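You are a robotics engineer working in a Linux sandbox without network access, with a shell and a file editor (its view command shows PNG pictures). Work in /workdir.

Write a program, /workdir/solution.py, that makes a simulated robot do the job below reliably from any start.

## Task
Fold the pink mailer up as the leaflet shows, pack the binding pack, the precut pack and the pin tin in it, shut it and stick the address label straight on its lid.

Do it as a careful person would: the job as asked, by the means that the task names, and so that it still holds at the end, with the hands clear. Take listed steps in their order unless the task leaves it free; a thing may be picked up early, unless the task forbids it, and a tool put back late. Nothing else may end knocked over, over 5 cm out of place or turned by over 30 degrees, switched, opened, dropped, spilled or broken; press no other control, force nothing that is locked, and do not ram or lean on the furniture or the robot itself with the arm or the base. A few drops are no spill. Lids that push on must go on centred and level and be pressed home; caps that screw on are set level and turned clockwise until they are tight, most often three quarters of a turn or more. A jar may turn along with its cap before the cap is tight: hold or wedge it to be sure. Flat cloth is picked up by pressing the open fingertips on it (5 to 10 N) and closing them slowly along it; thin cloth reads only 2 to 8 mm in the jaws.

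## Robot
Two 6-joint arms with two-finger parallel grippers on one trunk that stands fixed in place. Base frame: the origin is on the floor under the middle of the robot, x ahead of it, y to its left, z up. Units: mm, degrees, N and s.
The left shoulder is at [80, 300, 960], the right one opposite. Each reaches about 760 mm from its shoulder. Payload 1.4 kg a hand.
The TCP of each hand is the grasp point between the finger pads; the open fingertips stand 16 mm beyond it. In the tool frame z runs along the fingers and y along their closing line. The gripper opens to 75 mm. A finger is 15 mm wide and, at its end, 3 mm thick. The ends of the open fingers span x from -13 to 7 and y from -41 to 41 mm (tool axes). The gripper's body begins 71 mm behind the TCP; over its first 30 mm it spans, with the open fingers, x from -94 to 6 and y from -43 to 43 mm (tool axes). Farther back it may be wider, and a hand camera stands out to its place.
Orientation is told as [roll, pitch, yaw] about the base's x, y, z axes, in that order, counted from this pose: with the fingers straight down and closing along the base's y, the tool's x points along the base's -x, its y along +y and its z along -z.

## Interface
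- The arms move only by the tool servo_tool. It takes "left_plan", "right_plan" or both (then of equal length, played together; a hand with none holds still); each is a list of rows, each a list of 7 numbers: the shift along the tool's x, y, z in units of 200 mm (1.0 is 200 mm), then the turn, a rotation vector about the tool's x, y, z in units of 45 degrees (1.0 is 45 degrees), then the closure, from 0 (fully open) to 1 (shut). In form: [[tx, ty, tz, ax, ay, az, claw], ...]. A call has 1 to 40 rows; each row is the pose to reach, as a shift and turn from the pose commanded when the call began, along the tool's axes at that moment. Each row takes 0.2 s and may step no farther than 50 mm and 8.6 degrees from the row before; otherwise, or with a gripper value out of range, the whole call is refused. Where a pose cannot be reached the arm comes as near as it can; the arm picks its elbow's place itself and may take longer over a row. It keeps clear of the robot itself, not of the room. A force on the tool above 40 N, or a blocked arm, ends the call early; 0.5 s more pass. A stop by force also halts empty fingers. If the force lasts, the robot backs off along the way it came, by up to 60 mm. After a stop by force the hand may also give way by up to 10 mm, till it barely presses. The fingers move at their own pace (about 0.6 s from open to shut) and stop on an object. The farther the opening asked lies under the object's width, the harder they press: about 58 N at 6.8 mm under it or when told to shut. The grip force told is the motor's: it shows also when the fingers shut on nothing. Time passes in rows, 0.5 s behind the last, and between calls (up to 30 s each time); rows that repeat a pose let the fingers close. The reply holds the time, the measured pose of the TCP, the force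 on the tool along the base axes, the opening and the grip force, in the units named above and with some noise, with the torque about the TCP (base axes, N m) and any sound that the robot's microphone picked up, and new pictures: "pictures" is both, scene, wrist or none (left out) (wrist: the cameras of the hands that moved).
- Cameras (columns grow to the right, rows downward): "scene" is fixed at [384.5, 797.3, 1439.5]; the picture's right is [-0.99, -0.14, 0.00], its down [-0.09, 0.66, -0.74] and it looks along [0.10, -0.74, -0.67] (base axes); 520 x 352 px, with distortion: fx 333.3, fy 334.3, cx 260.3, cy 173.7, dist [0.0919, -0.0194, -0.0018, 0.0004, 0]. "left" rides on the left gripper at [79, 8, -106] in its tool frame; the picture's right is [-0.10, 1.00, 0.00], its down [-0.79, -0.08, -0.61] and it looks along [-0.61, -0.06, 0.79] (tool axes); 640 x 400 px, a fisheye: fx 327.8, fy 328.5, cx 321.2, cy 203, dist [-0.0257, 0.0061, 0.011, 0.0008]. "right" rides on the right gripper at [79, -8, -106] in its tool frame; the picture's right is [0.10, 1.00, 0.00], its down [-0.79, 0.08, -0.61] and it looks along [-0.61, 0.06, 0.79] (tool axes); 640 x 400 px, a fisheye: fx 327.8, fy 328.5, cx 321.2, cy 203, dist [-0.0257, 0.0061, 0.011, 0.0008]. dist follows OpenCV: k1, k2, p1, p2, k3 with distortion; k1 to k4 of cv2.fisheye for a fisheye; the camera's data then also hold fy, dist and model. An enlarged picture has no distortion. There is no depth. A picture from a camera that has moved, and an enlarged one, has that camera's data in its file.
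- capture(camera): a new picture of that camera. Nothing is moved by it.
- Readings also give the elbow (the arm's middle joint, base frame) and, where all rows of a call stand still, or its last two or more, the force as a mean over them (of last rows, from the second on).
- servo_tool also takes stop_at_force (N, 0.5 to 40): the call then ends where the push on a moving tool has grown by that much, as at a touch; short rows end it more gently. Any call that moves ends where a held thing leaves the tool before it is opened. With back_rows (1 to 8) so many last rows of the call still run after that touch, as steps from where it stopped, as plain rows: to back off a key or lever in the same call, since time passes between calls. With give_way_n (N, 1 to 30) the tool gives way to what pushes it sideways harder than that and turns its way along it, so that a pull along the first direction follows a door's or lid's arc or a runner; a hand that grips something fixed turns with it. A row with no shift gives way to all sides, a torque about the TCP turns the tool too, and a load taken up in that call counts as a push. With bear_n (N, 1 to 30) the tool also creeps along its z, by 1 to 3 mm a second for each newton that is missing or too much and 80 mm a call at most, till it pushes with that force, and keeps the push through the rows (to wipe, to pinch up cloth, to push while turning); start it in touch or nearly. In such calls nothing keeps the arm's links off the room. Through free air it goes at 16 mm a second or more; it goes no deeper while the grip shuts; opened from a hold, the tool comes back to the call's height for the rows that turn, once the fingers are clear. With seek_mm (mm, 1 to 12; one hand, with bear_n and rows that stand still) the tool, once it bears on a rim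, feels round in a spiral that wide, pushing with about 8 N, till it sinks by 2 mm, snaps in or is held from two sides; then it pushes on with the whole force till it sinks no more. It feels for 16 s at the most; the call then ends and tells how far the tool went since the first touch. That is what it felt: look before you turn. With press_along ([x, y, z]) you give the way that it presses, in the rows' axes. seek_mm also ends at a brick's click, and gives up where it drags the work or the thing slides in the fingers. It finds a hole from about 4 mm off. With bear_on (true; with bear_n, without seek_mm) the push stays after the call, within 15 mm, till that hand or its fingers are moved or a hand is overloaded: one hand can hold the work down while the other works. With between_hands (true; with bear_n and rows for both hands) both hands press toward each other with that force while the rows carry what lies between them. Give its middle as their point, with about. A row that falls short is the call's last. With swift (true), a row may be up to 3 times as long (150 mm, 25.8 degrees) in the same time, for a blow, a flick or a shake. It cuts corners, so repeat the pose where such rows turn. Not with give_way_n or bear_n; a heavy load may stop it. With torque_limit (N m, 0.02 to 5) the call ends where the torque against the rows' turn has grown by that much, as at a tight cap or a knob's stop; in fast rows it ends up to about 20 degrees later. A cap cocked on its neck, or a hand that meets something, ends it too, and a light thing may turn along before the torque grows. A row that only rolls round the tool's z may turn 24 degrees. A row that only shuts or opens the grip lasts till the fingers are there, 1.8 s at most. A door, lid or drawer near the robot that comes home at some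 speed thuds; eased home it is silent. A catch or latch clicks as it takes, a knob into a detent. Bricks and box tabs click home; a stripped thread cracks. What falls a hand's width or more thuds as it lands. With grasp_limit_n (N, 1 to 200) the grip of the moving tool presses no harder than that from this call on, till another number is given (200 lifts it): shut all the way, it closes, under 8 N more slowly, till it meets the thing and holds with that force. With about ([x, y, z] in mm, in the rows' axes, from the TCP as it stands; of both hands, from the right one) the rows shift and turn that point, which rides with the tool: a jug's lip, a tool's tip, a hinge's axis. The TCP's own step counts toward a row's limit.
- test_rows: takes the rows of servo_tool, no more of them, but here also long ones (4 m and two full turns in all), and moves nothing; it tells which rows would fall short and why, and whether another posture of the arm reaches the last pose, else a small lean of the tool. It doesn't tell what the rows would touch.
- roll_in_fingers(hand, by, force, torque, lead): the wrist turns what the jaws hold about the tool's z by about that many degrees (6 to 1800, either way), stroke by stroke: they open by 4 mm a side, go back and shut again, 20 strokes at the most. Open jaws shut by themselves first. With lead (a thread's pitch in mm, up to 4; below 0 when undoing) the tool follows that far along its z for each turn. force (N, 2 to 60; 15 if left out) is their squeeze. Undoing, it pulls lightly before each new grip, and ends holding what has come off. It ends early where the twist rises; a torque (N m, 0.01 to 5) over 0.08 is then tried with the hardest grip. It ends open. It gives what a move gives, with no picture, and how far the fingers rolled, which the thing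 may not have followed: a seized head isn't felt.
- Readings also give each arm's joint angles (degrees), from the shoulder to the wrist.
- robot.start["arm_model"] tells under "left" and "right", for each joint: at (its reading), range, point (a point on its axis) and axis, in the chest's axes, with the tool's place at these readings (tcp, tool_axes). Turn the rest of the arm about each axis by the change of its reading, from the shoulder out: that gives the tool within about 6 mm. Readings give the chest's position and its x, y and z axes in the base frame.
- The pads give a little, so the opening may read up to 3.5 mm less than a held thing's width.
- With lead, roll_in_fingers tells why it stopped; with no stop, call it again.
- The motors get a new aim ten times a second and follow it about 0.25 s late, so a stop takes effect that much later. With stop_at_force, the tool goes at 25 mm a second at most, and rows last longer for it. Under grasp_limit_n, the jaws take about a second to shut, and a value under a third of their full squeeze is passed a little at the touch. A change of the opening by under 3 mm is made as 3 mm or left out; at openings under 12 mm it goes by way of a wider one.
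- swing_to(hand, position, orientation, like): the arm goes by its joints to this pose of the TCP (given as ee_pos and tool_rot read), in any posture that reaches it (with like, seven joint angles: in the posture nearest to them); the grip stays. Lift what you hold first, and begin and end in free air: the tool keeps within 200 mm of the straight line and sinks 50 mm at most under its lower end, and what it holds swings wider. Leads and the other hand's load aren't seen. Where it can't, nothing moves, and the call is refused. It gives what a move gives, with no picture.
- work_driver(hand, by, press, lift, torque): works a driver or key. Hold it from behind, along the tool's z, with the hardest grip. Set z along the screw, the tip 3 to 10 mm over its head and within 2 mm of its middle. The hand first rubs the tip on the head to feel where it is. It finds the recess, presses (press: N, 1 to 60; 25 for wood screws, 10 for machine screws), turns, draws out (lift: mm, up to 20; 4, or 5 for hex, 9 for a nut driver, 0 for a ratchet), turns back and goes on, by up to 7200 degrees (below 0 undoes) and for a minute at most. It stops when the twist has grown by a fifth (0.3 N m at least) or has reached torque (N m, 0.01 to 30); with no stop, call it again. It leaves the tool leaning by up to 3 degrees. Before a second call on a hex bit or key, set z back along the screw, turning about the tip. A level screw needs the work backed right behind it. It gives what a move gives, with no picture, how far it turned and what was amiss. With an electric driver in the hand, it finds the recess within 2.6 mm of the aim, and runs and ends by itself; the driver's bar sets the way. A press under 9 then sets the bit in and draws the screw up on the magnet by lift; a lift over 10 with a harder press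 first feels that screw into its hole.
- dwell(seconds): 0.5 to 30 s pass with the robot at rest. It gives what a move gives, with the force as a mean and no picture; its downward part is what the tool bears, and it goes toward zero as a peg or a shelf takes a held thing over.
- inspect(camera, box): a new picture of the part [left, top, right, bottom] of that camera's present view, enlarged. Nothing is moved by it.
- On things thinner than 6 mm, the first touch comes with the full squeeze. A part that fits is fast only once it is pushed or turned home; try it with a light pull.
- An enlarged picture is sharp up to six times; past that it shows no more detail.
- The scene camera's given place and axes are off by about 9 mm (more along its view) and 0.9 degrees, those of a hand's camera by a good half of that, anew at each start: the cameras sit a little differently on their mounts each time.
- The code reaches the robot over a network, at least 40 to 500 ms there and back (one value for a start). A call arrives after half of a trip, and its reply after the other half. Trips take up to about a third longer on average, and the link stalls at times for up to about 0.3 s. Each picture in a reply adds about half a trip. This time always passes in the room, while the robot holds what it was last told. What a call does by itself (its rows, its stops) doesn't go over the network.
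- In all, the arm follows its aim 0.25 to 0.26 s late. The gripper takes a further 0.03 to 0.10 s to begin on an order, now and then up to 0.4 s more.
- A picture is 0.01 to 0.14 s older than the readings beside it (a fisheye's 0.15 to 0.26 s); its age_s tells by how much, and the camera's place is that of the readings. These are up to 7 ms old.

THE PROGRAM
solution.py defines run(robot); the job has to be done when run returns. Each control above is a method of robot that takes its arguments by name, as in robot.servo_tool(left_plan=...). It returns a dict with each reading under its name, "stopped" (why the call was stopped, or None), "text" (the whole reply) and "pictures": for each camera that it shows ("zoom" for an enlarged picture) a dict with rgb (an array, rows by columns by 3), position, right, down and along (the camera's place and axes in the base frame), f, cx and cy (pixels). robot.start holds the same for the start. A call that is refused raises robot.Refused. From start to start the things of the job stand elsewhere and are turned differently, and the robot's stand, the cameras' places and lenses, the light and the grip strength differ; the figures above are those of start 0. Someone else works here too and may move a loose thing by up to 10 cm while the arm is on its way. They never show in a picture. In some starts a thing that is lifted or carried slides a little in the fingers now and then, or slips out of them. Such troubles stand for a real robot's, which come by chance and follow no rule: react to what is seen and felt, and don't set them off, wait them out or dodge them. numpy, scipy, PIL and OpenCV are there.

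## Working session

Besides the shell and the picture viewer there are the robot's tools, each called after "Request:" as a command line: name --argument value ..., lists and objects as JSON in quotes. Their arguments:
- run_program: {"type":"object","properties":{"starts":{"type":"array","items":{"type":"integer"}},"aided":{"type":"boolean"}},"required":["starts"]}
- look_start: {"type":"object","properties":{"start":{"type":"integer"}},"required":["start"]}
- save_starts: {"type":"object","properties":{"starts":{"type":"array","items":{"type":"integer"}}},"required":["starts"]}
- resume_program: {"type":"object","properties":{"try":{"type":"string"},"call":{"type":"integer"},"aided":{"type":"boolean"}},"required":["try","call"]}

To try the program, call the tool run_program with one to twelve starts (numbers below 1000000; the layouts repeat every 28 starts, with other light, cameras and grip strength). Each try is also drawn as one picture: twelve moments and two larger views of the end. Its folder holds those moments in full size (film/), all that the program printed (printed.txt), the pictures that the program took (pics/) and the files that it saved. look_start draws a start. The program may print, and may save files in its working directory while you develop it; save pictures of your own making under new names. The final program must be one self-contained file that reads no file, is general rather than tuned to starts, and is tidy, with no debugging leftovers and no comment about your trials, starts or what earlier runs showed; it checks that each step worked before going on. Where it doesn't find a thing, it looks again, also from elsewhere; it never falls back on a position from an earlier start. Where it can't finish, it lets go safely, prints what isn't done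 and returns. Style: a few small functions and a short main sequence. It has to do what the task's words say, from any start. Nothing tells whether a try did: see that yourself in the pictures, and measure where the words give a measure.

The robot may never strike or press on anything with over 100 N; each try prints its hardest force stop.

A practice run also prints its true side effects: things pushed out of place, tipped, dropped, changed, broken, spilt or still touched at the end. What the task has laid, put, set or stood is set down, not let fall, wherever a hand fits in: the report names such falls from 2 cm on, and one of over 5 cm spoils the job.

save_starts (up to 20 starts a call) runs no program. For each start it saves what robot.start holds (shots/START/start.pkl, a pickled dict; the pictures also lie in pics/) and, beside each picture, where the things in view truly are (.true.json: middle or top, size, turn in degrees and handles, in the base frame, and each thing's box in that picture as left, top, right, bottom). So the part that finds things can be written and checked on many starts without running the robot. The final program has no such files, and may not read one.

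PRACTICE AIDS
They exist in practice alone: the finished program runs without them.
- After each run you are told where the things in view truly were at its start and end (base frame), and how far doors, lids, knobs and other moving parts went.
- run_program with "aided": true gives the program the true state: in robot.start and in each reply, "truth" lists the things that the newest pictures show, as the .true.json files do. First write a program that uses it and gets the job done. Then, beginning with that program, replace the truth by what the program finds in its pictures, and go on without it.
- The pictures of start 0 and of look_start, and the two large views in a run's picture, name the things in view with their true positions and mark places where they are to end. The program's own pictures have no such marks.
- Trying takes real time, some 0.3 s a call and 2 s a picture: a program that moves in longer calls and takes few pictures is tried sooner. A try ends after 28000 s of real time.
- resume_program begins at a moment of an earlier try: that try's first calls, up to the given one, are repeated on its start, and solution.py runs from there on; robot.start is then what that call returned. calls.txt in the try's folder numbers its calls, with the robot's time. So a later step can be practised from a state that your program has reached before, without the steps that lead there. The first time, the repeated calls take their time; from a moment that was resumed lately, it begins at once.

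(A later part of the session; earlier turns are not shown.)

```bash
cd /workdir; ls -la . final exp tools src; wc -l final/*.py exp/steps*.py
```

```text
.:
total 2628
drwxr-xr-x 12 agent agent    4096 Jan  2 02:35 .
drwxr-xr-x 22 root  root     4096 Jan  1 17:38 ..
drwxr-xr-x  2 agent agent    4096 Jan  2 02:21 __pycache__
-rw-r--r--  1 agent agent 1483719 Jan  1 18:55 calib1.pkl
-rw-r--r--  1 agent agent 1086416 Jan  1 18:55 calib2.pkl
-rw-r--r--  1 agent agent     690 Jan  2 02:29 edges.pkl
drwxr-xr-x  2 agent agent    4096 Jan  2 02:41 exp
drwxr-xr-x  2 agent agent    4096 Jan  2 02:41 final
drwxr-xr-x  2 agent agent    4096 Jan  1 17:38 pics
drwxr-xr-x 64 agent agent    4096 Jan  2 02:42 runs
drwxr-xr-x 30 agent agent    4096 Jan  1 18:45 shots
-rw-r--r--  1 agent agent   43272 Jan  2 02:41 solution.py
-rw-r--r--  1 agent agent    1059 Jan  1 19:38 spheres.pkl
drwxr-xr-x  2 agent agent    4096 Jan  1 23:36 src
drwxr-xr-x  3 agent agent    4096 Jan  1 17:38 start0
drwxr-xr-x  2 agent agent    4096 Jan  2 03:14 tools
drwxr-xr-x  2 agent agent    4096 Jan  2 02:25 view

exp:
total 176
drwxr-xr-x  2 agent agent 4096 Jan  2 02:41 .
drwxr-xr-x 12 agent agent 4096 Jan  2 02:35 ..
-rw-r--r--  1 agent agent  533 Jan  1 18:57 cal.py
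-rw-r--r--  1 agent agent 1304 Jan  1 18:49 e1.py
-rw-r--r--  1 agent agent 2001 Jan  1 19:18 e10.py
-rw-r--r--  1 agent agent 1774 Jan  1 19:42 e11.py
-rw-r--r--  1 agent agent 1450 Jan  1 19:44 e12.py
-rw-r--r--  1 agent agent 1349 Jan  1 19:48 e13.py
-rw-r--r--  1 agent agent 1462 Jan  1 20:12 e14.py
-rw-r--r--  1 agent agent  456 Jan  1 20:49 e15.py
-rw-r--r--  1 agent agent  543 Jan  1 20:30 e16.py
-rw-r--r--  1 agent agent  567 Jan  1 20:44 e17.py
-rw-r--r--  1 agent agent  497 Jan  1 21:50 e18.py
-rw-r--r--  1 agent agent 1438 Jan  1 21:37 e19.py
-rw-r--r--  1 agent agent 1297 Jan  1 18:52 e2.py
-rw-r--r--  1 agent agent  837 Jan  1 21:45 e20.py
-rw-r--r--  1 agent agent  594 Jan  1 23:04 e21.py
-rw-r--r--  1 agent agent  417 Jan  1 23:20 e22.py
-rw-r--r--  1 agent agent  324 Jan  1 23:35 e23.py
-rw-r--r--  1 agent agent  939 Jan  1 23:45 e24.py
-rw-r--r--  1 agent agent  323 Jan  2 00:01 e25.py
-rw-r--r--  1 agent agent  392 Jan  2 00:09 e26.py
-rw-r--r--  1 agent agent  484 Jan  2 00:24 e27.py
-rw-r--r--  1 agent agent 2959 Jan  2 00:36 e28.py
-rw-r--r--  1 agent agent  911 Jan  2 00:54 e29.py
-rw-r--r--  1 agent agent  915 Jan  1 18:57 e3.py
-rw-r--r--  1 agent agent   65 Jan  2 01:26 e30.py
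-rw-r--r--  1 agent agent  808 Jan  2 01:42 e31.py
-rw-r--r--  1 agent agent   91 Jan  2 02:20 e32.py
-rw-r--r--  1 agent agent 1172 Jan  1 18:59 e4.py
-rw-r--r--  1 agent agent 1335 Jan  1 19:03 e5.py
-rw-r--r--  1 agent agent 1590 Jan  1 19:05 e6.py
-rw-r--r--  1 agent agent 1553 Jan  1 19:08 e7.py
-rw-r--r--  1 agent agent 1436 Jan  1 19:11 e8.py
-rw-r--r--  1 agent agent 1315 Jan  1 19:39 e9.py
-rw-r--r--  1 agent agent  525 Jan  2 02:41 f1.py
-rw-r--r--  1 agent agent 9501 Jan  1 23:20 steps.py
-rw-r--r--  1 agent agent 5910 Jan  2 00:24 steps2.py
-rw-r--r--  1 agent agent 3444 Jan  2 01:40 steps3.py
-rw-r--r--  1 agent agent 2840 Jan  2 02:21 steps4.py
-rw-r--r--  1 agent agent 4095 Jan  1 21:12 steps_old.py

final:
total 68
drwxr-xr-x  2 agent agent  4096 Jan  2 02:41 .
drwxr-xr-x 12 agent agent  4096 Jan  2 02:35 ..
-rw-r--r--  1 agent agent  2935 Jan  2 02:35 a_math.py
-rw-r--r--  1 agent agent  4872 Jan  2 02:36 b_arm.py
-rw-r--r--  1 agent agent  4702 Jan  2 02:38 c_mailer.py
-rw-r--r--  1 agent agent  9132 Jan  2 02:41 d_rig.py
-rw-r--r--  1 agent agent  3440 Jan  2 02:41 dev.py
-rw-r--r--  1 agent agent  4639 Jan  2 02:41 e_view.py
-rw-r--r--  1 agent agent 13027 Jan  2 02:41 f_see.py

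src:
total 48
drwxr-xr-x  2 agent agent 4096 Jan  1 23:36 .
drwxr-xr-x 12 agent agent 4096 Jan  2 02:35 ..
-rw-r--r--  1 agent agent 2015 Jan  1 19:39 blank.py
-rw-r--r--  1 agent agent 2221 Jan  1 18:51 cam.py
-rw-r--r--  1 agent agent 4074 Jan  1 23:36 dev2.py
-rw-r--r--  1 agent agent 5581 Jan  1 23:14 dev3.py
-rw-r--r--  1 agent agent 5426 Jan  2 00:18 dev4.py
-rw-r--r--  1 agent agent 3264 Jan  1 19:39 dev_geo.py
-rw-r--r--  1 agent agent 3881 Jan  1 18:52 dev_motion.py
-rw-r--r--  1 agent agent 2814 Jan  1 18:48 kin.py

tools:
total 112
drwxr-xr-x  2 agent agent 4096 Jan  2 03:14 .
drwxr-xr-x 12 agent agent 4096 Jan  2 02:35 ..
-rwxr-xr-x  1 agent agent  207 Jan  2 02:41 b.sh
-rw-r--r--  1 agent agent  849 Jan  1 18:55 calib1.py
-rw-r--r--  1 agent agent 1984 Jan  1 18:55 calib2.py
-rw-r--r--  1 agent agent 1280 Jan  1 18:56 calib3.py
-rw-r--r--  1 agent agent  508 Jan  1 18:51 common.py
-rw-r--r--  1 agent agent  679 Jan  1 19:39 design.py
-rw-r--r--  1 agent agent  594 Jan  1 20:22 dry.py
-rw-r--r--  1 agent agent 1939 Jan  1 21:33 edges.py
-rw-r--r--  1 agent agent 3250 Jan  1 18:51 fit0.py
-rw-r--r--  1 agent agent 1215 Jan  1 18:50 lp.py
-rwxr-xr-x  1 agent agent  129 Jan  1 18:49 mk.sh
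-rw-r--r--  1 agent agent  987 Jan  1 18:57 mkcal.py
-rw-r--r--  1 agent agent  710 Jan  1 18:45 montage.py
-rwxr-xr-x  1 agent agent  189 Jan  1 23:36 o.sh
-rw-r--r--  1 agent agent 2231 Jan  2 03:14 off.py
-rw-r--r--  1 agent agent 1212 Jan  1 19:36 plot.py
-rw-r--r--  1 agent agent 1069 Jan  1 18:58 prof.py
-rw-r--r--  1 agent agent 1456 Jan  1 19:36 selfcol.py
-rw-r--r--  1 agent agent 2399 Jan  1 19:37 selfcol2.py
-rw-r--r--  1 agent agent 1711 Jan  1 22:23 side.py
-rw-r--r--  1 agent agent  939 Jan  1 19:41 stiff.py
-rw-r--r--  1 agent agent  818 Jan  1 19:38 tops.py
-rw-r--r--  1 agent agent  970 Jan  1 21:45 trace.py
-rw-r--r--  1 agent agent  299 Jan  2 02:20 truths.py
-rw-r--r--  1 agent agent 1962 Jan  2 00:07 tune.py
-rwxr-xr-x  1 agent agent  314 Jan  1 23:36 x.sh
  124 final/a_math.py
  104 final/b_arm.py
  113 final/c_mailer.py
  195 final/d_rig.py
   75 final/dev.py
   97 final/e_view.py
  259 final/f_see.py
  164 exp/steps.py
  106 exp/steps2.py
   49 exp/steps3.py
   42 exp/steps4.py
   63 exp/steps_old.py
 1391 total
```

```bash
cd /workdir; cat final/a_math.py final/b_arm.py final/c_mailer.py
```

```text
"""Folds a flat mailer into a box, packs it, shuts it and labels it.

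Lengths are in mm, angles in degrees and forces in N. A pose is a 4 x 4 matrix. The mailer's own frame has its
origin under the middle of its floor, u to its right and v towards its lid.
"""
import itertools

import cv2
import numpy as np
from scipy.optimize import least_squares
from scipy.spatial import cKDTree
from scipy.spatial.transform import Rotation

TABLE = 740.0
X, Y, UP = XYZ = np.eye(3)
EYE = np.eye(4)
DOWN = np.diag([-1.0, 1.0, -1.0])


class Failed(Exception):
    """A step did not work."""


# ---------------------------------------------------------------- poses

def vec(*a):
    return np.array(a, float)


def norm(v):
    return np.linalg.norm(v, axis=-1)


def unit(v):
    return np.asarray(v, float) / np.maximum(norm(v), 1e-9)[..., None]


def sin(deg):
    return np.sin(np.radians(deg))


def cos(deg):
    return np.cos(np.radians(deg))


def heading(v):
    return np.degrees(np.arctan2(v[..., 1], v[..., 0]))


def wrapped(deg, period=360):
    return (deg + period / 2) % period - period / 2


def rot(axis, deg):
    x, y, z = axis
    K = np.array([[0, -z, y], [z, 0, -x], [-y, x, 0]])
    deg = np.asarray(deg, float)[..., None, None]
    return XYZ + sin(deg) * K + (1 - cos(deg)) * (K @ K)


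def rotvec(R):
    return np.degrees(Rotation.from_matrix(R).as_rotvec())


def pose(p=(0, 0, 0), R=XYZ):
    p = np.asarray(p, float)
    T = np.zeros(np.broadcast_shapes(p.shape[:-1], R.shape[:-2]) + (4, 4))
    T[..., :3, :3], T[..., :3, 3], T[..., 3, 3] = R, p, 1
    return T


def nudge(x):
    """The pose that shifts by x[:3] and turns by the rotation vector x[3:]."""
    return pose(x[..., :3], Rotation.from_rotvec(np.radians(x[..., 3:6])).as_matrix())


def change(A, B):
    """The nudge that leads from pose A to pose B."""
    D = inv(A) @ B
    return np.concatenate([D[..., :3, 3], rotvec(D[..., :3, :3])], -1)


def inv(T):
    return np.linalg.inv(T)


def apply(T, p):
    p = np.asarray(p, float)
    if p.ndim == 1:
        return T[..., :3, :3] @ p + T[..., :3, 3]
    return p @ np.swapaxes(T[..., :3, :3], -1, -2) + T[..., None, :3, 3]


def about(p, axis, deg):
    R = rot(axis, deg)
    return pose(p - R @ np.asarray(p, float), R)


def lying(x, y, yaw):
    """The pose of a thing on the table."""
    return pose(np.stack(np.broadcast_arrays(x, y, TABLE), -1), rot(UP, yaw))


def yaw_of(T):
    return heading(T[..., :2, 0])


def between(A, B, t, centre=(0, 0, 0)):
    """Part of the way from A to B, with the given point on a straight line."""
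    C = pose(centre)
    return A @ C @ nudge(np.multiply.outer(t, change(A @ C, B @ C))) @ inv(C)


def lifted(T, height):
    return pose(np.multiply.outer(height, UP)) @ T


def backed(T, way):
    return T @ pose(np.multiply.outer(way, -UP))


def grid(*ranges):
    return np.stack(np.meshgrid(*ranges, indexing='ij'), -1).reshape(-1, len(ranges))


# ---------------------------------------------------------------- the arms' geometry

TIP = vec(1, 0, 18)
WRIST = vec(-44, 0, -166.3)
Q_LOW = vec(-148, -88, 2, -88, 2, -118)
Q_HIGH = vec(173, 118, 175, 88, 178, 118)
Q_MIDDLE = vec(35, 35, 90, 45, 90, 0)
STIFFNESS = vec(80, 80, 80, 15, 10, 10)
# Balls (centre, radius) that cover the hand, in the tool frame, and the arm's links, with all joints at zero.
HAND_BALLS = np.array([
    (0, 0, 8, 9), (-20, 0, -30, 18), (-10, 30, -70, 15), (-10, -30, -70, 15), (-85, 32, -68, 14), (-85, -32, -68, 14),
    (-48, 25, -70, 18), (-48, -25, -70, 18), (-44, 0, -110, 29), (82, 0, -120, 22), (35, 0, -112, 12), (*WRIST, 33)])
LINK_BALLS = np.array([
    (-15, 0, 1543, 28), (-50, 0, 1543, 32), (-50, 0, 1518, 32), (20, 14, 1473, 36), (20, -14, 1473, 36),
    (32, 0, 1420, 30), (46, 0, 1362, 30), (63, 0, 1294, 32), (80, 0, 1224, 42), (80, 0, 1140, 36), (80, 0, 1060, 36)])
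BALL_LINKS = [3, 3, 3, 3, 3, 2, 2, 2, 2, 1, 1]
RADII = np.r_[HAND_BALLS[:, 3], LINK_BALLS[:, 3]]


def axes(z, y):
    """The orientation with this z axis and its y axis nearest to y."""
    x = unit(np.cross(y, z))
    return np.column_stack([x, np.cross(unit(z), x), unit(z)])


def lean(towards, tilt, roll=0, rake=0):
    """Fingers that point down, tilted towards a heading, rolled about themselves and raked in their own plane."""
    return rot(UP, towards) @ rot(Y, -np.asarray(tilt)) @ rot(UP, roll) @ DOWN @ rot(Y, -np.asarray(rake))


def at(p, R, point=TIP):
    """The tool pose with orientation R that brings a point of the tool to p."""
    return pose(p - R @ point, R)


def finger(y):
    """The end of the finger whose pad lies at y in the tool frame."""
    return TIP + y * Y


class Arm:
    """Kinematics of one arm; side is 1 for the left and -1 for the right."""

    def __init__(self, side):
        self.side = side
        self.mount = vec(0, 300 * side, 0)
        self.points = self.mount + [(60, 0, 919), (80, 0, 960), (80, 0, 1224), (20, 0, 1469), (20, 0, 1543), (20, 0, 1543)]
        self.axes = np.array([-side * UP, Y, Y, Y, -side * X, Y])
        self.tool = pose((64, 133.7 * side, 1543), rot(X, 90 * side))

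    def links(self, q):
        turns = [about(p, a, q[..., k]) for k, (p, a) in enumerate(zip(self.points, self.axes))]
        return np.stack(list(itertools.accumulate(turns, np.matmul)), -3)

    def forward(self, q):
        return self.links(q)[..., 5, :, :] @ self.tool

    def solve(self, T):
        """The joint angles for a tool pose, and their margin to the limits (below 0: out of reach)."""
        w = apply(T, WRIST) - self.mount - (60, 0, 960)
        turn = heading(w)
        R = rot(UP, -turn) @ T[..., :3, :3]
        pitch = heading(R[..., [2, 0], 2])
        out = np.hypot(w[..., 0], w[..., 1]) - 20 - 74 * sin(pitch)
        up = w[..., 2] - 74 * cos(pitch)
        span, upper, fore, crook = np.hypot(out, up), 264.0, 252.24, 13.76
        bend = np.degrees(np.arccos(np.clip((span ** 2 - upper ** 2 - fore ** 2) / (2 * upper * fore), -1, 1)))
        shoulder = np.degrees(np.arctan2(out, up) - np.arctan2(fore * sin(bend), upper + fore * cos(bend)))
        swivel = np.degrees(np.arccos(np.clip(-self.side * R[..., 1, 2], -1, 1)))
        roll = self.side * heading((rot(Y, -pitch) @ R)[..., 0, :2])
        q = np.stack([-self.side * turn, shoulder, bend + crook, wrapped(pitch - shoulder - bend - crook), swivel, roll], -1)
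        return q, np.minimum(np.minimum(q - Q_LOW, Q_HIGH - q).min(-1), (upper + fore - 6 - span) / 2)

    def balls(self, q):
        links = self.links(q)
        centres = np.c_[LINK_BALLS[:, :3] + self.mount, np.ones(len(LINK_BALLS))]
        arm = (links[..., BALL_LINKS, :3, :] @ centres[:, :, None])[..., 0]
        return np.concatenate([apply(links[..., 5, :, :] @ self.tool, HAND_BALLS[:, :3]), arm], -2)

    def jacobian(self, q, point):
        """How a point of the tool moves with each joint, in mm per radian."""
        links = self.links(q)
        axis = (links[:, :3, :3] @ self.axes[:, :, None])[..., 0]
        origin = (links[:, :3, :3] @ self.points[:, :, None])[..., 0] + links[:, :3, 3]
        return np.cross(axis, apply(links[5] @ self.tool, point) - origin)

    def loaded(self, T, force, point=TIP):
        """The pose to aim at so that the soft arm, with its tool at T, pushes with this force."""
        q = self.solve(T)[0]
        return self.forward(q + np.degrees(self.jacobian(q, point) @ force / 1000 / STIFFNESS))

    def compliance(self, T, point):
        J = self.jacobian(self.solve(T)[0], point)
        return J.T @ (J / STIFFNESS[:, None]) / 1000


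def stand_gap(balls):
    return (np.hypot(np.maximum(balls[..., 0] - 160, 0), np.maximum(balls[..., 2] - 875, 0)) - RADII).min(-1)


def arm_gap(a, b):
    return (norm(a[..., :, None, :] - b[..., None, :, :]) - RADII[:, None] - RADII).min((-1, -2))


# ---------------------------------------------------------------- the mailer

def mirrored(half):
    return half + [(-u, v) for u, v in half[::-1] if u]


def cut_pattern():
    """name -> (parent, point on the crease, way the panel lies from it, outline), as the blank lies flat."""
    panels = {
        'floor': (None, (0, 0), (0, 1), mirrored([(93.3, -58.5), (93.3, 58.5)])),
        'front': ('floor', (0, -58.5), (0, -1), mirrored([(0, -109.3), (7, -112.5), (10.2, -119.7), (90.6, -119.7), (91, -58.5)])),
        'back': ('floor', (0, 58.5), (0, 1), mirrored([(91, 58.5), (90.6, 120.5)])),
        'lid': ('back', (0, 120.5), (0, 1), mirrored([(85, 120.5), (85, 235.1)])),
        'tuck': ('lid', (0, 235.1), (0, 1), mirrored([(81, 235.1), (80.5, 273.6), (75.6, 283.6), (64.9, 291.2)]))}
    ear = [(91, 60.5), (139, 59.8), (144.8, 64.2), (144.7, 102.5), (120.3, 116.2), (91, 118.4)]
    wing = [(85, 121.5), (102.2, 127.3), (116.2, 138.5), (130.9, 157.3), (138.7, 172.6), (138.4, 211.2), (85, 230)]
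    for side, s in (('left ', -1), ('right ', 1)):
        for name, parent, crease, outline in (
                ('outer', 'floor', 93.3, [(93.3, -59.2), (155.4, -59.2), (155.4, 59.2), (93.3, 59.2)]),
                ('top', side + 'outer', 155.4, [(155.4, -56.3), (160.1, -56.3), (160.1, 56.3), (155.4, 56.3)]),
                ('inner', side + 'top', 160.1, [(160.1, -56.1), (220, -53.2), (220, 53.2), (160.1, 56.1)]),
                ('front ear', 'front', 91, [(u, -v) for u, v in ear]),
                ('back ear', 'back', 91, ear),
                ('wing', 'lid', 85, wing)):
            panels[side + name] = (parent, (s * crease, 0), (s, 0), [(s * u, v) for u, v in outline])
    return panels


def panel_map():
    """The index of the panel at each half millimetre of the blank, -1 beside it."""
    image = np.full((1200, 1200), -1, np.int16)
    for k, panel in enumerate(PANELS.values()):
        cv2.fillPoly(image, [np.int32(np.round(2 * np.array(panel[3]) + 600))], k)
    return image


def panel_at(p):
    cell = np.clip(np.round(2 * p[..., :2] + 600), 0, 1199).astype(int)
    return PANEL_MAP[cell[..., 1], cell[..., 0]]


def rim_points(spacing=5):
    """Points along all panels' edges: their panel, their place and the way out of the panel."""
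    rows = []
    for k, panel in enumerate(PANELS.values()):
        corners = np.array(panel[3], float)
        turning = np.sign(cv2.contourArea(np.float32(corners), True))
        for a, b in zip(corners, np.roll(corners, -1, 0)):
            n = int(norm(b - a) / spacing)
            out = turning * unit((b - a)[::-1] * (1, -1))
            rows += [(k, *(a + (b - a) * (i + 0.5) / n), 1, *out, 0) for i in range(n)]
    rows = np.array(rows)
    return rows[:, 0].astype(int), rows[:, 1:4], rows[:, 4:]


def folded(angles):
    """Where each panel's flat points go, in the mailer's frame, when the creases stand at these angles."""
    frames = {None: EYE}
    for name, (parent, point, (u, v), _) in PANELS.items():
        frames[name] = frames[parent] @ about((*point, 1), (v, -u, 0), angles.get(name, 0))
    return np.array([frames[name] for name in PANELS])


def placed(frames, panel, points):
    return np.einsum('nij,nj->ni', frames[panel, :3, :3], points) + frames[panel, :3, 3]


def panel_frame(name, angles):
    return folded(angles)[NAMES.index(name)]


def surface(angles):
    return placed(folded(angles), panel_at(SURFACE), SURFACE)


PANELS = cut_pattern()
NAMES = list(PANELS)
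PANEL_MAP = panel_map()
RIM_PANEL, RIM, RIM_OUT = rim_points()
SURFACE = np.vstack([grid(np.arange(-216, 217, 12), np.arange(-114, 292, 12), [1]), (RIM - 1.5 * RIM_OUT)[::3]])
SURFACE = SURFACE[panel_at(SURFACE) >= 0]
HEART = vec(0, 55, 0)


class Crease:
    """A crease, in the mailer's frame; angles count from the flat flap towards the side it folds to."""

    def __init__(self, name, along, angles):
        parent, point, (u, v), _ = PANELS[name]
        F = panel_frame(parent, angles)
        self.origin = apply(F, vec(*point, 1) + along * vec(abs(v), abs(u), 0))
        self.flat, self.normal = F[:3, :3] @ (u, v, 0), F[:3, 2]

    def way(self, angle):
        return self.flat * cos(angle) + self.normal * sin(angle)

    def point(self, out, up):
        return self.origin + self.flat * out + self.normal * up

    def arc(self, angle, radius, behind=0):
        return self.origin + self.way(angle) * radius - self.way(angle + 90) * behind


class Mailer:
    """What is known of the mailer: its pose and its creases' angles."""

    def __init__(self, M):
        self.M, self.angles = M, dict.fromkeys(NAMES[1:], 0.0)

    def points(self):
        return apply(self.M, surface(self.angles))
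```

```bash
cd /workdir; cat final/d_rig.py
```

```text
# ---------------------------------------------------------------- moving the hands

class Hand(Arm):
    """One arm with its gripper. Poses are true ones; its flaws tell how they differ from the motors' readings."""

    def __init__(self, rig, name, side):
        super().__init__(side)
        self.rig, self.name = rig, name
        self.flaws = np.zeros(18)
        self.aim, self.gap = self.reading(), self.opening()
        self.camera = inv(self.aim) @ camera_pose(rig.reply['pictures'][name])
        self.grip = None

    @property
    def other(self):
        return self.rig.right if self.side > 0 else self.rig.left

    def reading(self):
        turn = Rotation.from_euler('xyz', self.rig.reply[self.name + '_tool_rot'], degrees=True)
        return pose(self.rig.reply[self.name + '_ee_pos'], turn.as_matrix() @ DOWN)

    def opening(self):
        return self.rig.reply[self.name + '_finger_gap']

    def joints(self):
        q = self.solve(self.reading())[0]
        return q + slack(q, self.flaws)

    def pose(self):
        return self.forward(self.joints())

    def target(self):
        q = self.solve(self.aim)[0]
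        return self.forward(q + slack(q, self.flaws))

    def motor_pose(self, T):
        q, margin = self.solve(T)
        if margin < -6:
            raise Failed(f'the {self.name} hand cannot reach its work')
        return self.forward(q - slack(q - slack(q, self.flaws), self.flaws))

    def move(self, *stops, **options):
        return self.rig.move({self: stops}, **options)

    def set_gap(self, gap, hold=2, **options):
        return self.move((self.target(), gap), hold=hold, **options)

    def pinch(self, force):
        """Shuts the fingers where they are; returns the thickness of what they hold."""
        self.set_gap(0, hold=6, grasp_limit_n=force)
        return self.opening()

    def settle(self):
        """Tells the robot the aimed pose outright, so that small steps do not add up to an error."""
        turn = Rotation.from_matrix(self.aim[:3, :3] @ DOWN).as_euler('xyz', degrees=True)
        try:
            self.rig.call('swing_to', hand=self.name, position=self.aim[:3, 3].tolist(), orientation=turn.tolist())
        except self.rig.robot.Refused:
            pass

    def steer(self, stops, frame=EYE, push=None, limit=4, within=99, point=TIP, **options):
        """Follows stops (pose, gap, directions); the push along the directions grows until the tool keeps up."""
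        push = np.zeros(len(stops[0][2])) if push is None else push
        for T, gap, ways in stops:
            for _ in range(4):
                F = frame() if callable(frame) else frame
                D = np.asarray(ways) @ F[:3, :3].T
                self.move((self.loaded(F @ T, push @ D, point), gap), **options)
                lag = D @ (apply(F @ T, point) - apply(self.pose(), point))
                push = push + 0.7 * np.linalg.solve(D @ self.compliance(F @ T, point) @ D.T, lag)
                push *= min(1, limit / (norm(push) + 1e-9))
                if norm(lag) < within:
                    break
        return push

    def reach(self, T, within=2, **options):
        self.steer([(T, self.gap, XYZ)], limit=3, within=within, hold=1, **options)

    def travel(self, T, gap=None, load=0):
        """Goes through free air to T, round whatever is in the way; load is the radius of what the hand carries."""
        gap = self.gap if gap is None else gap
        postures = find_route(self, self.solve(self.target())[0], self.solve(T)[0], max(gap, self.gap), load)
        self.move(*[(P, gap) for P in self.forward(postures[1:-1])], (T, gap), step=45)
        self.settle()

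    def rest(self):
        self.travel(at((300, 330 * self.side, 930), lean(0, 0)))


def slack(q, flaws):
    return flaws[:6] + flaws[12:] * np.radians(q - Q_MIDDLE)


class Rig:
    """The robot, and what it knows of its workplace."""

    def __init__(self, robot):
        self.robot, self.reply, self.heard = robot, robot.start, ''
        self.hands = self.left, self.right = Hand(self, 'left', 1), Hand(self, 'right', -1)
        self.scene = View(robot.start['pictures']['scene'])
        self.scene_flaws = np.zeros(6)
        self.tints, self.sightings, self.blanks = {}, [], []
        self.box = self.bench = None
        self.packs, self.places = {}, {}

    def call(self, tool, **arguments):
        reply = getattr(self.robot, tool)(**arguments)
        if 'left_ee_pos' in reply:
            self.reply = reply
        self.heard += reply.get('heard') or ''
        return reply

    def wait(self, seconds):
        self.call('dwell', seconds=seconds)

    def move(self, paths, step=25, hold=0, careful=False, **options):
        """Moves hands together along their stops, each a pose or (pose, gap); careful: a lost hold is a failure."""
        ends = {}
        for hand, stops in paths.items():
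            stops = [s if isinstance(s, tuple) else (s, hand.gap) for s in stops]
            ends[hand] = [(hand.motor_pose(T), gap) for T, gap in stops]
        rows = in_rows(ends, step, hold)
        for _ in range(40):
            count = self.play({hand: r[:40] for hand, r in rows.items()}, options)
            lost = self.reply['stopped']
            if lost:
                kept = {hand: [(hand.aim, hand.gap)] * len(next(iter(rows.values()))) for hand in self.hands}
                for hand in self.hands:
                    hand.aim = hand.reading()
                if careful or 'held thing' not in lost:
                    raise Failed(lost)
                rows = in_rows({hand: r[count - 1:] for hand, r in (kept | rows).items()}, 45, 0)
            else:
                rows = {hand: r[count:] for hand, r in rows.items()}
            if not all(rows.values()):
                return

    def play(self, rows, options):
        """Plays up to 40 rows; returns how many were begun."""
        plans = {}
        for hand, stops in rows.items():
            steps = change(hand.aim, np.array([T for T, _ in stops])) / (200, 200, 200, 45, 45, 45)
            plans[hand.name + '_plan'] = np.c_[steps, [np.clip(1 - gap / 75, 0, 1) for _, gap in stops]].tolist()
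            hand.aim, hand.gap = stops[-1]
        reply = self.call('servo_tool', **plans, **options)
        for hand in rows:
            if any(key.startswith(hand.name + ' hand out of reach') for key in reply):
                hand.aim = hand.reading()
                raise Failed(f'the {hand.name} hand fell short of its way')
        words = (reply['stopped'] or '').split()
        return int(words[words.index('row') + 1].rstrip(':')) if 'row' in words else len(stops)


def in_rows(ends, step, hold):
    """Cuts the hands' stops into rows that are short enough for the robot."""
    starts = {hand: [(hand.aim, hand.gap)] + stops[:-1] for hand, stops in ends.items()}
    legs = {hand: change(*(np.array([T for T, _ in stops]) for stops in (starts[hand], ends[hand]))) for hand in ends}
    turn = 8.4 if step > 40 else 7
    counts = np.max([np.maximum(norm(d[:, :3]) / step, norm(d[:, 3:]) / turn) for d in legs.values()], 0).astype(int) + 1
    rows = {hand: [(T @ nudge(d * i / n), gap + (last - gap) * i / n)
                   for (T, gap), (_, last), d, n in zip(starts[hand], ends[hand], legs[hand], counts) for i in range(1, n + 1)]
            for hand in ends}
    return {hand: r + r[-1:] * hold for hand, r in rows.items()}


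def find_route(hand, first, last, gap, load):
    """Postures that lead from one to another, clear of the table, what is on it, the stand and the other arm."""
    rig = hand.rig
    things = cKDTree(np.vstack([(0, 0, 0)] + [thing.points() for thing in (rig.box, rig.bench) if thing]))
    other = hand.other.balls(hand.other.joints())
    fingers = [(0, y, z) for y in (gap / 2, -gap / 2) for z in (10, -25)] + [(-45, 0, -35), (0, 0, 10)]
    radii = np.r_[RADII, 9, 14, 9, 14, 20, load]

    def judge(vias):
        ends = [first, *np.clip(vias, Q_LOW + 8, Q_HIGH - 8).reshape(-1, 6), last]
        q = np.vstack([first] + [np.linspace(a, b, int(abs(b - a).max() / 3.5) + 2)[1:] for a, b in zip(ends, ends[1:])])
        balls, tool = hand.balls(q), hand.forward(q)
        centres = np.concatenate([balls, apply(tool, fingers)], 1)
        room = np.minimum(things.query(centres, distance_upper_bound=150)[0], centres[..., 2] - TABLE) - radii
        room = np.min([room.min(1), stand_gap(balls), arm_gap(balls, other)], 0)
        wanted = np.minimum(*(room[k] + 0.2 * norm(tool[:, :3, 3] - tool[k, :3, 3]) for k in (0, -1)))
        return (room - np.minimum(wanted, 25)).min(), q

    drawn, chance = vec(0, -22, 8, 10, 0, 0), np.random.default_rng(0)
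    plain = [np.empty((0, 6)), [first + drawn, last + drawn], [first + drawn], [last + drawn]]
    wider = ([q + k * drawn + chance.normal(0, 5 * k, 6) * (1, 0.6, 1.5, 2, 2, 2) for q in (first, last)]
             for k in np.linspace(0.5, 3, 150))
    best = (-np.inf, None)
    for vias in itertools.chain(plain, wider):
        best = max(best, judge(np.array(vias)), key=lambda route: route[0])
        if best[0] > -4:
            break
    return best[1]
```

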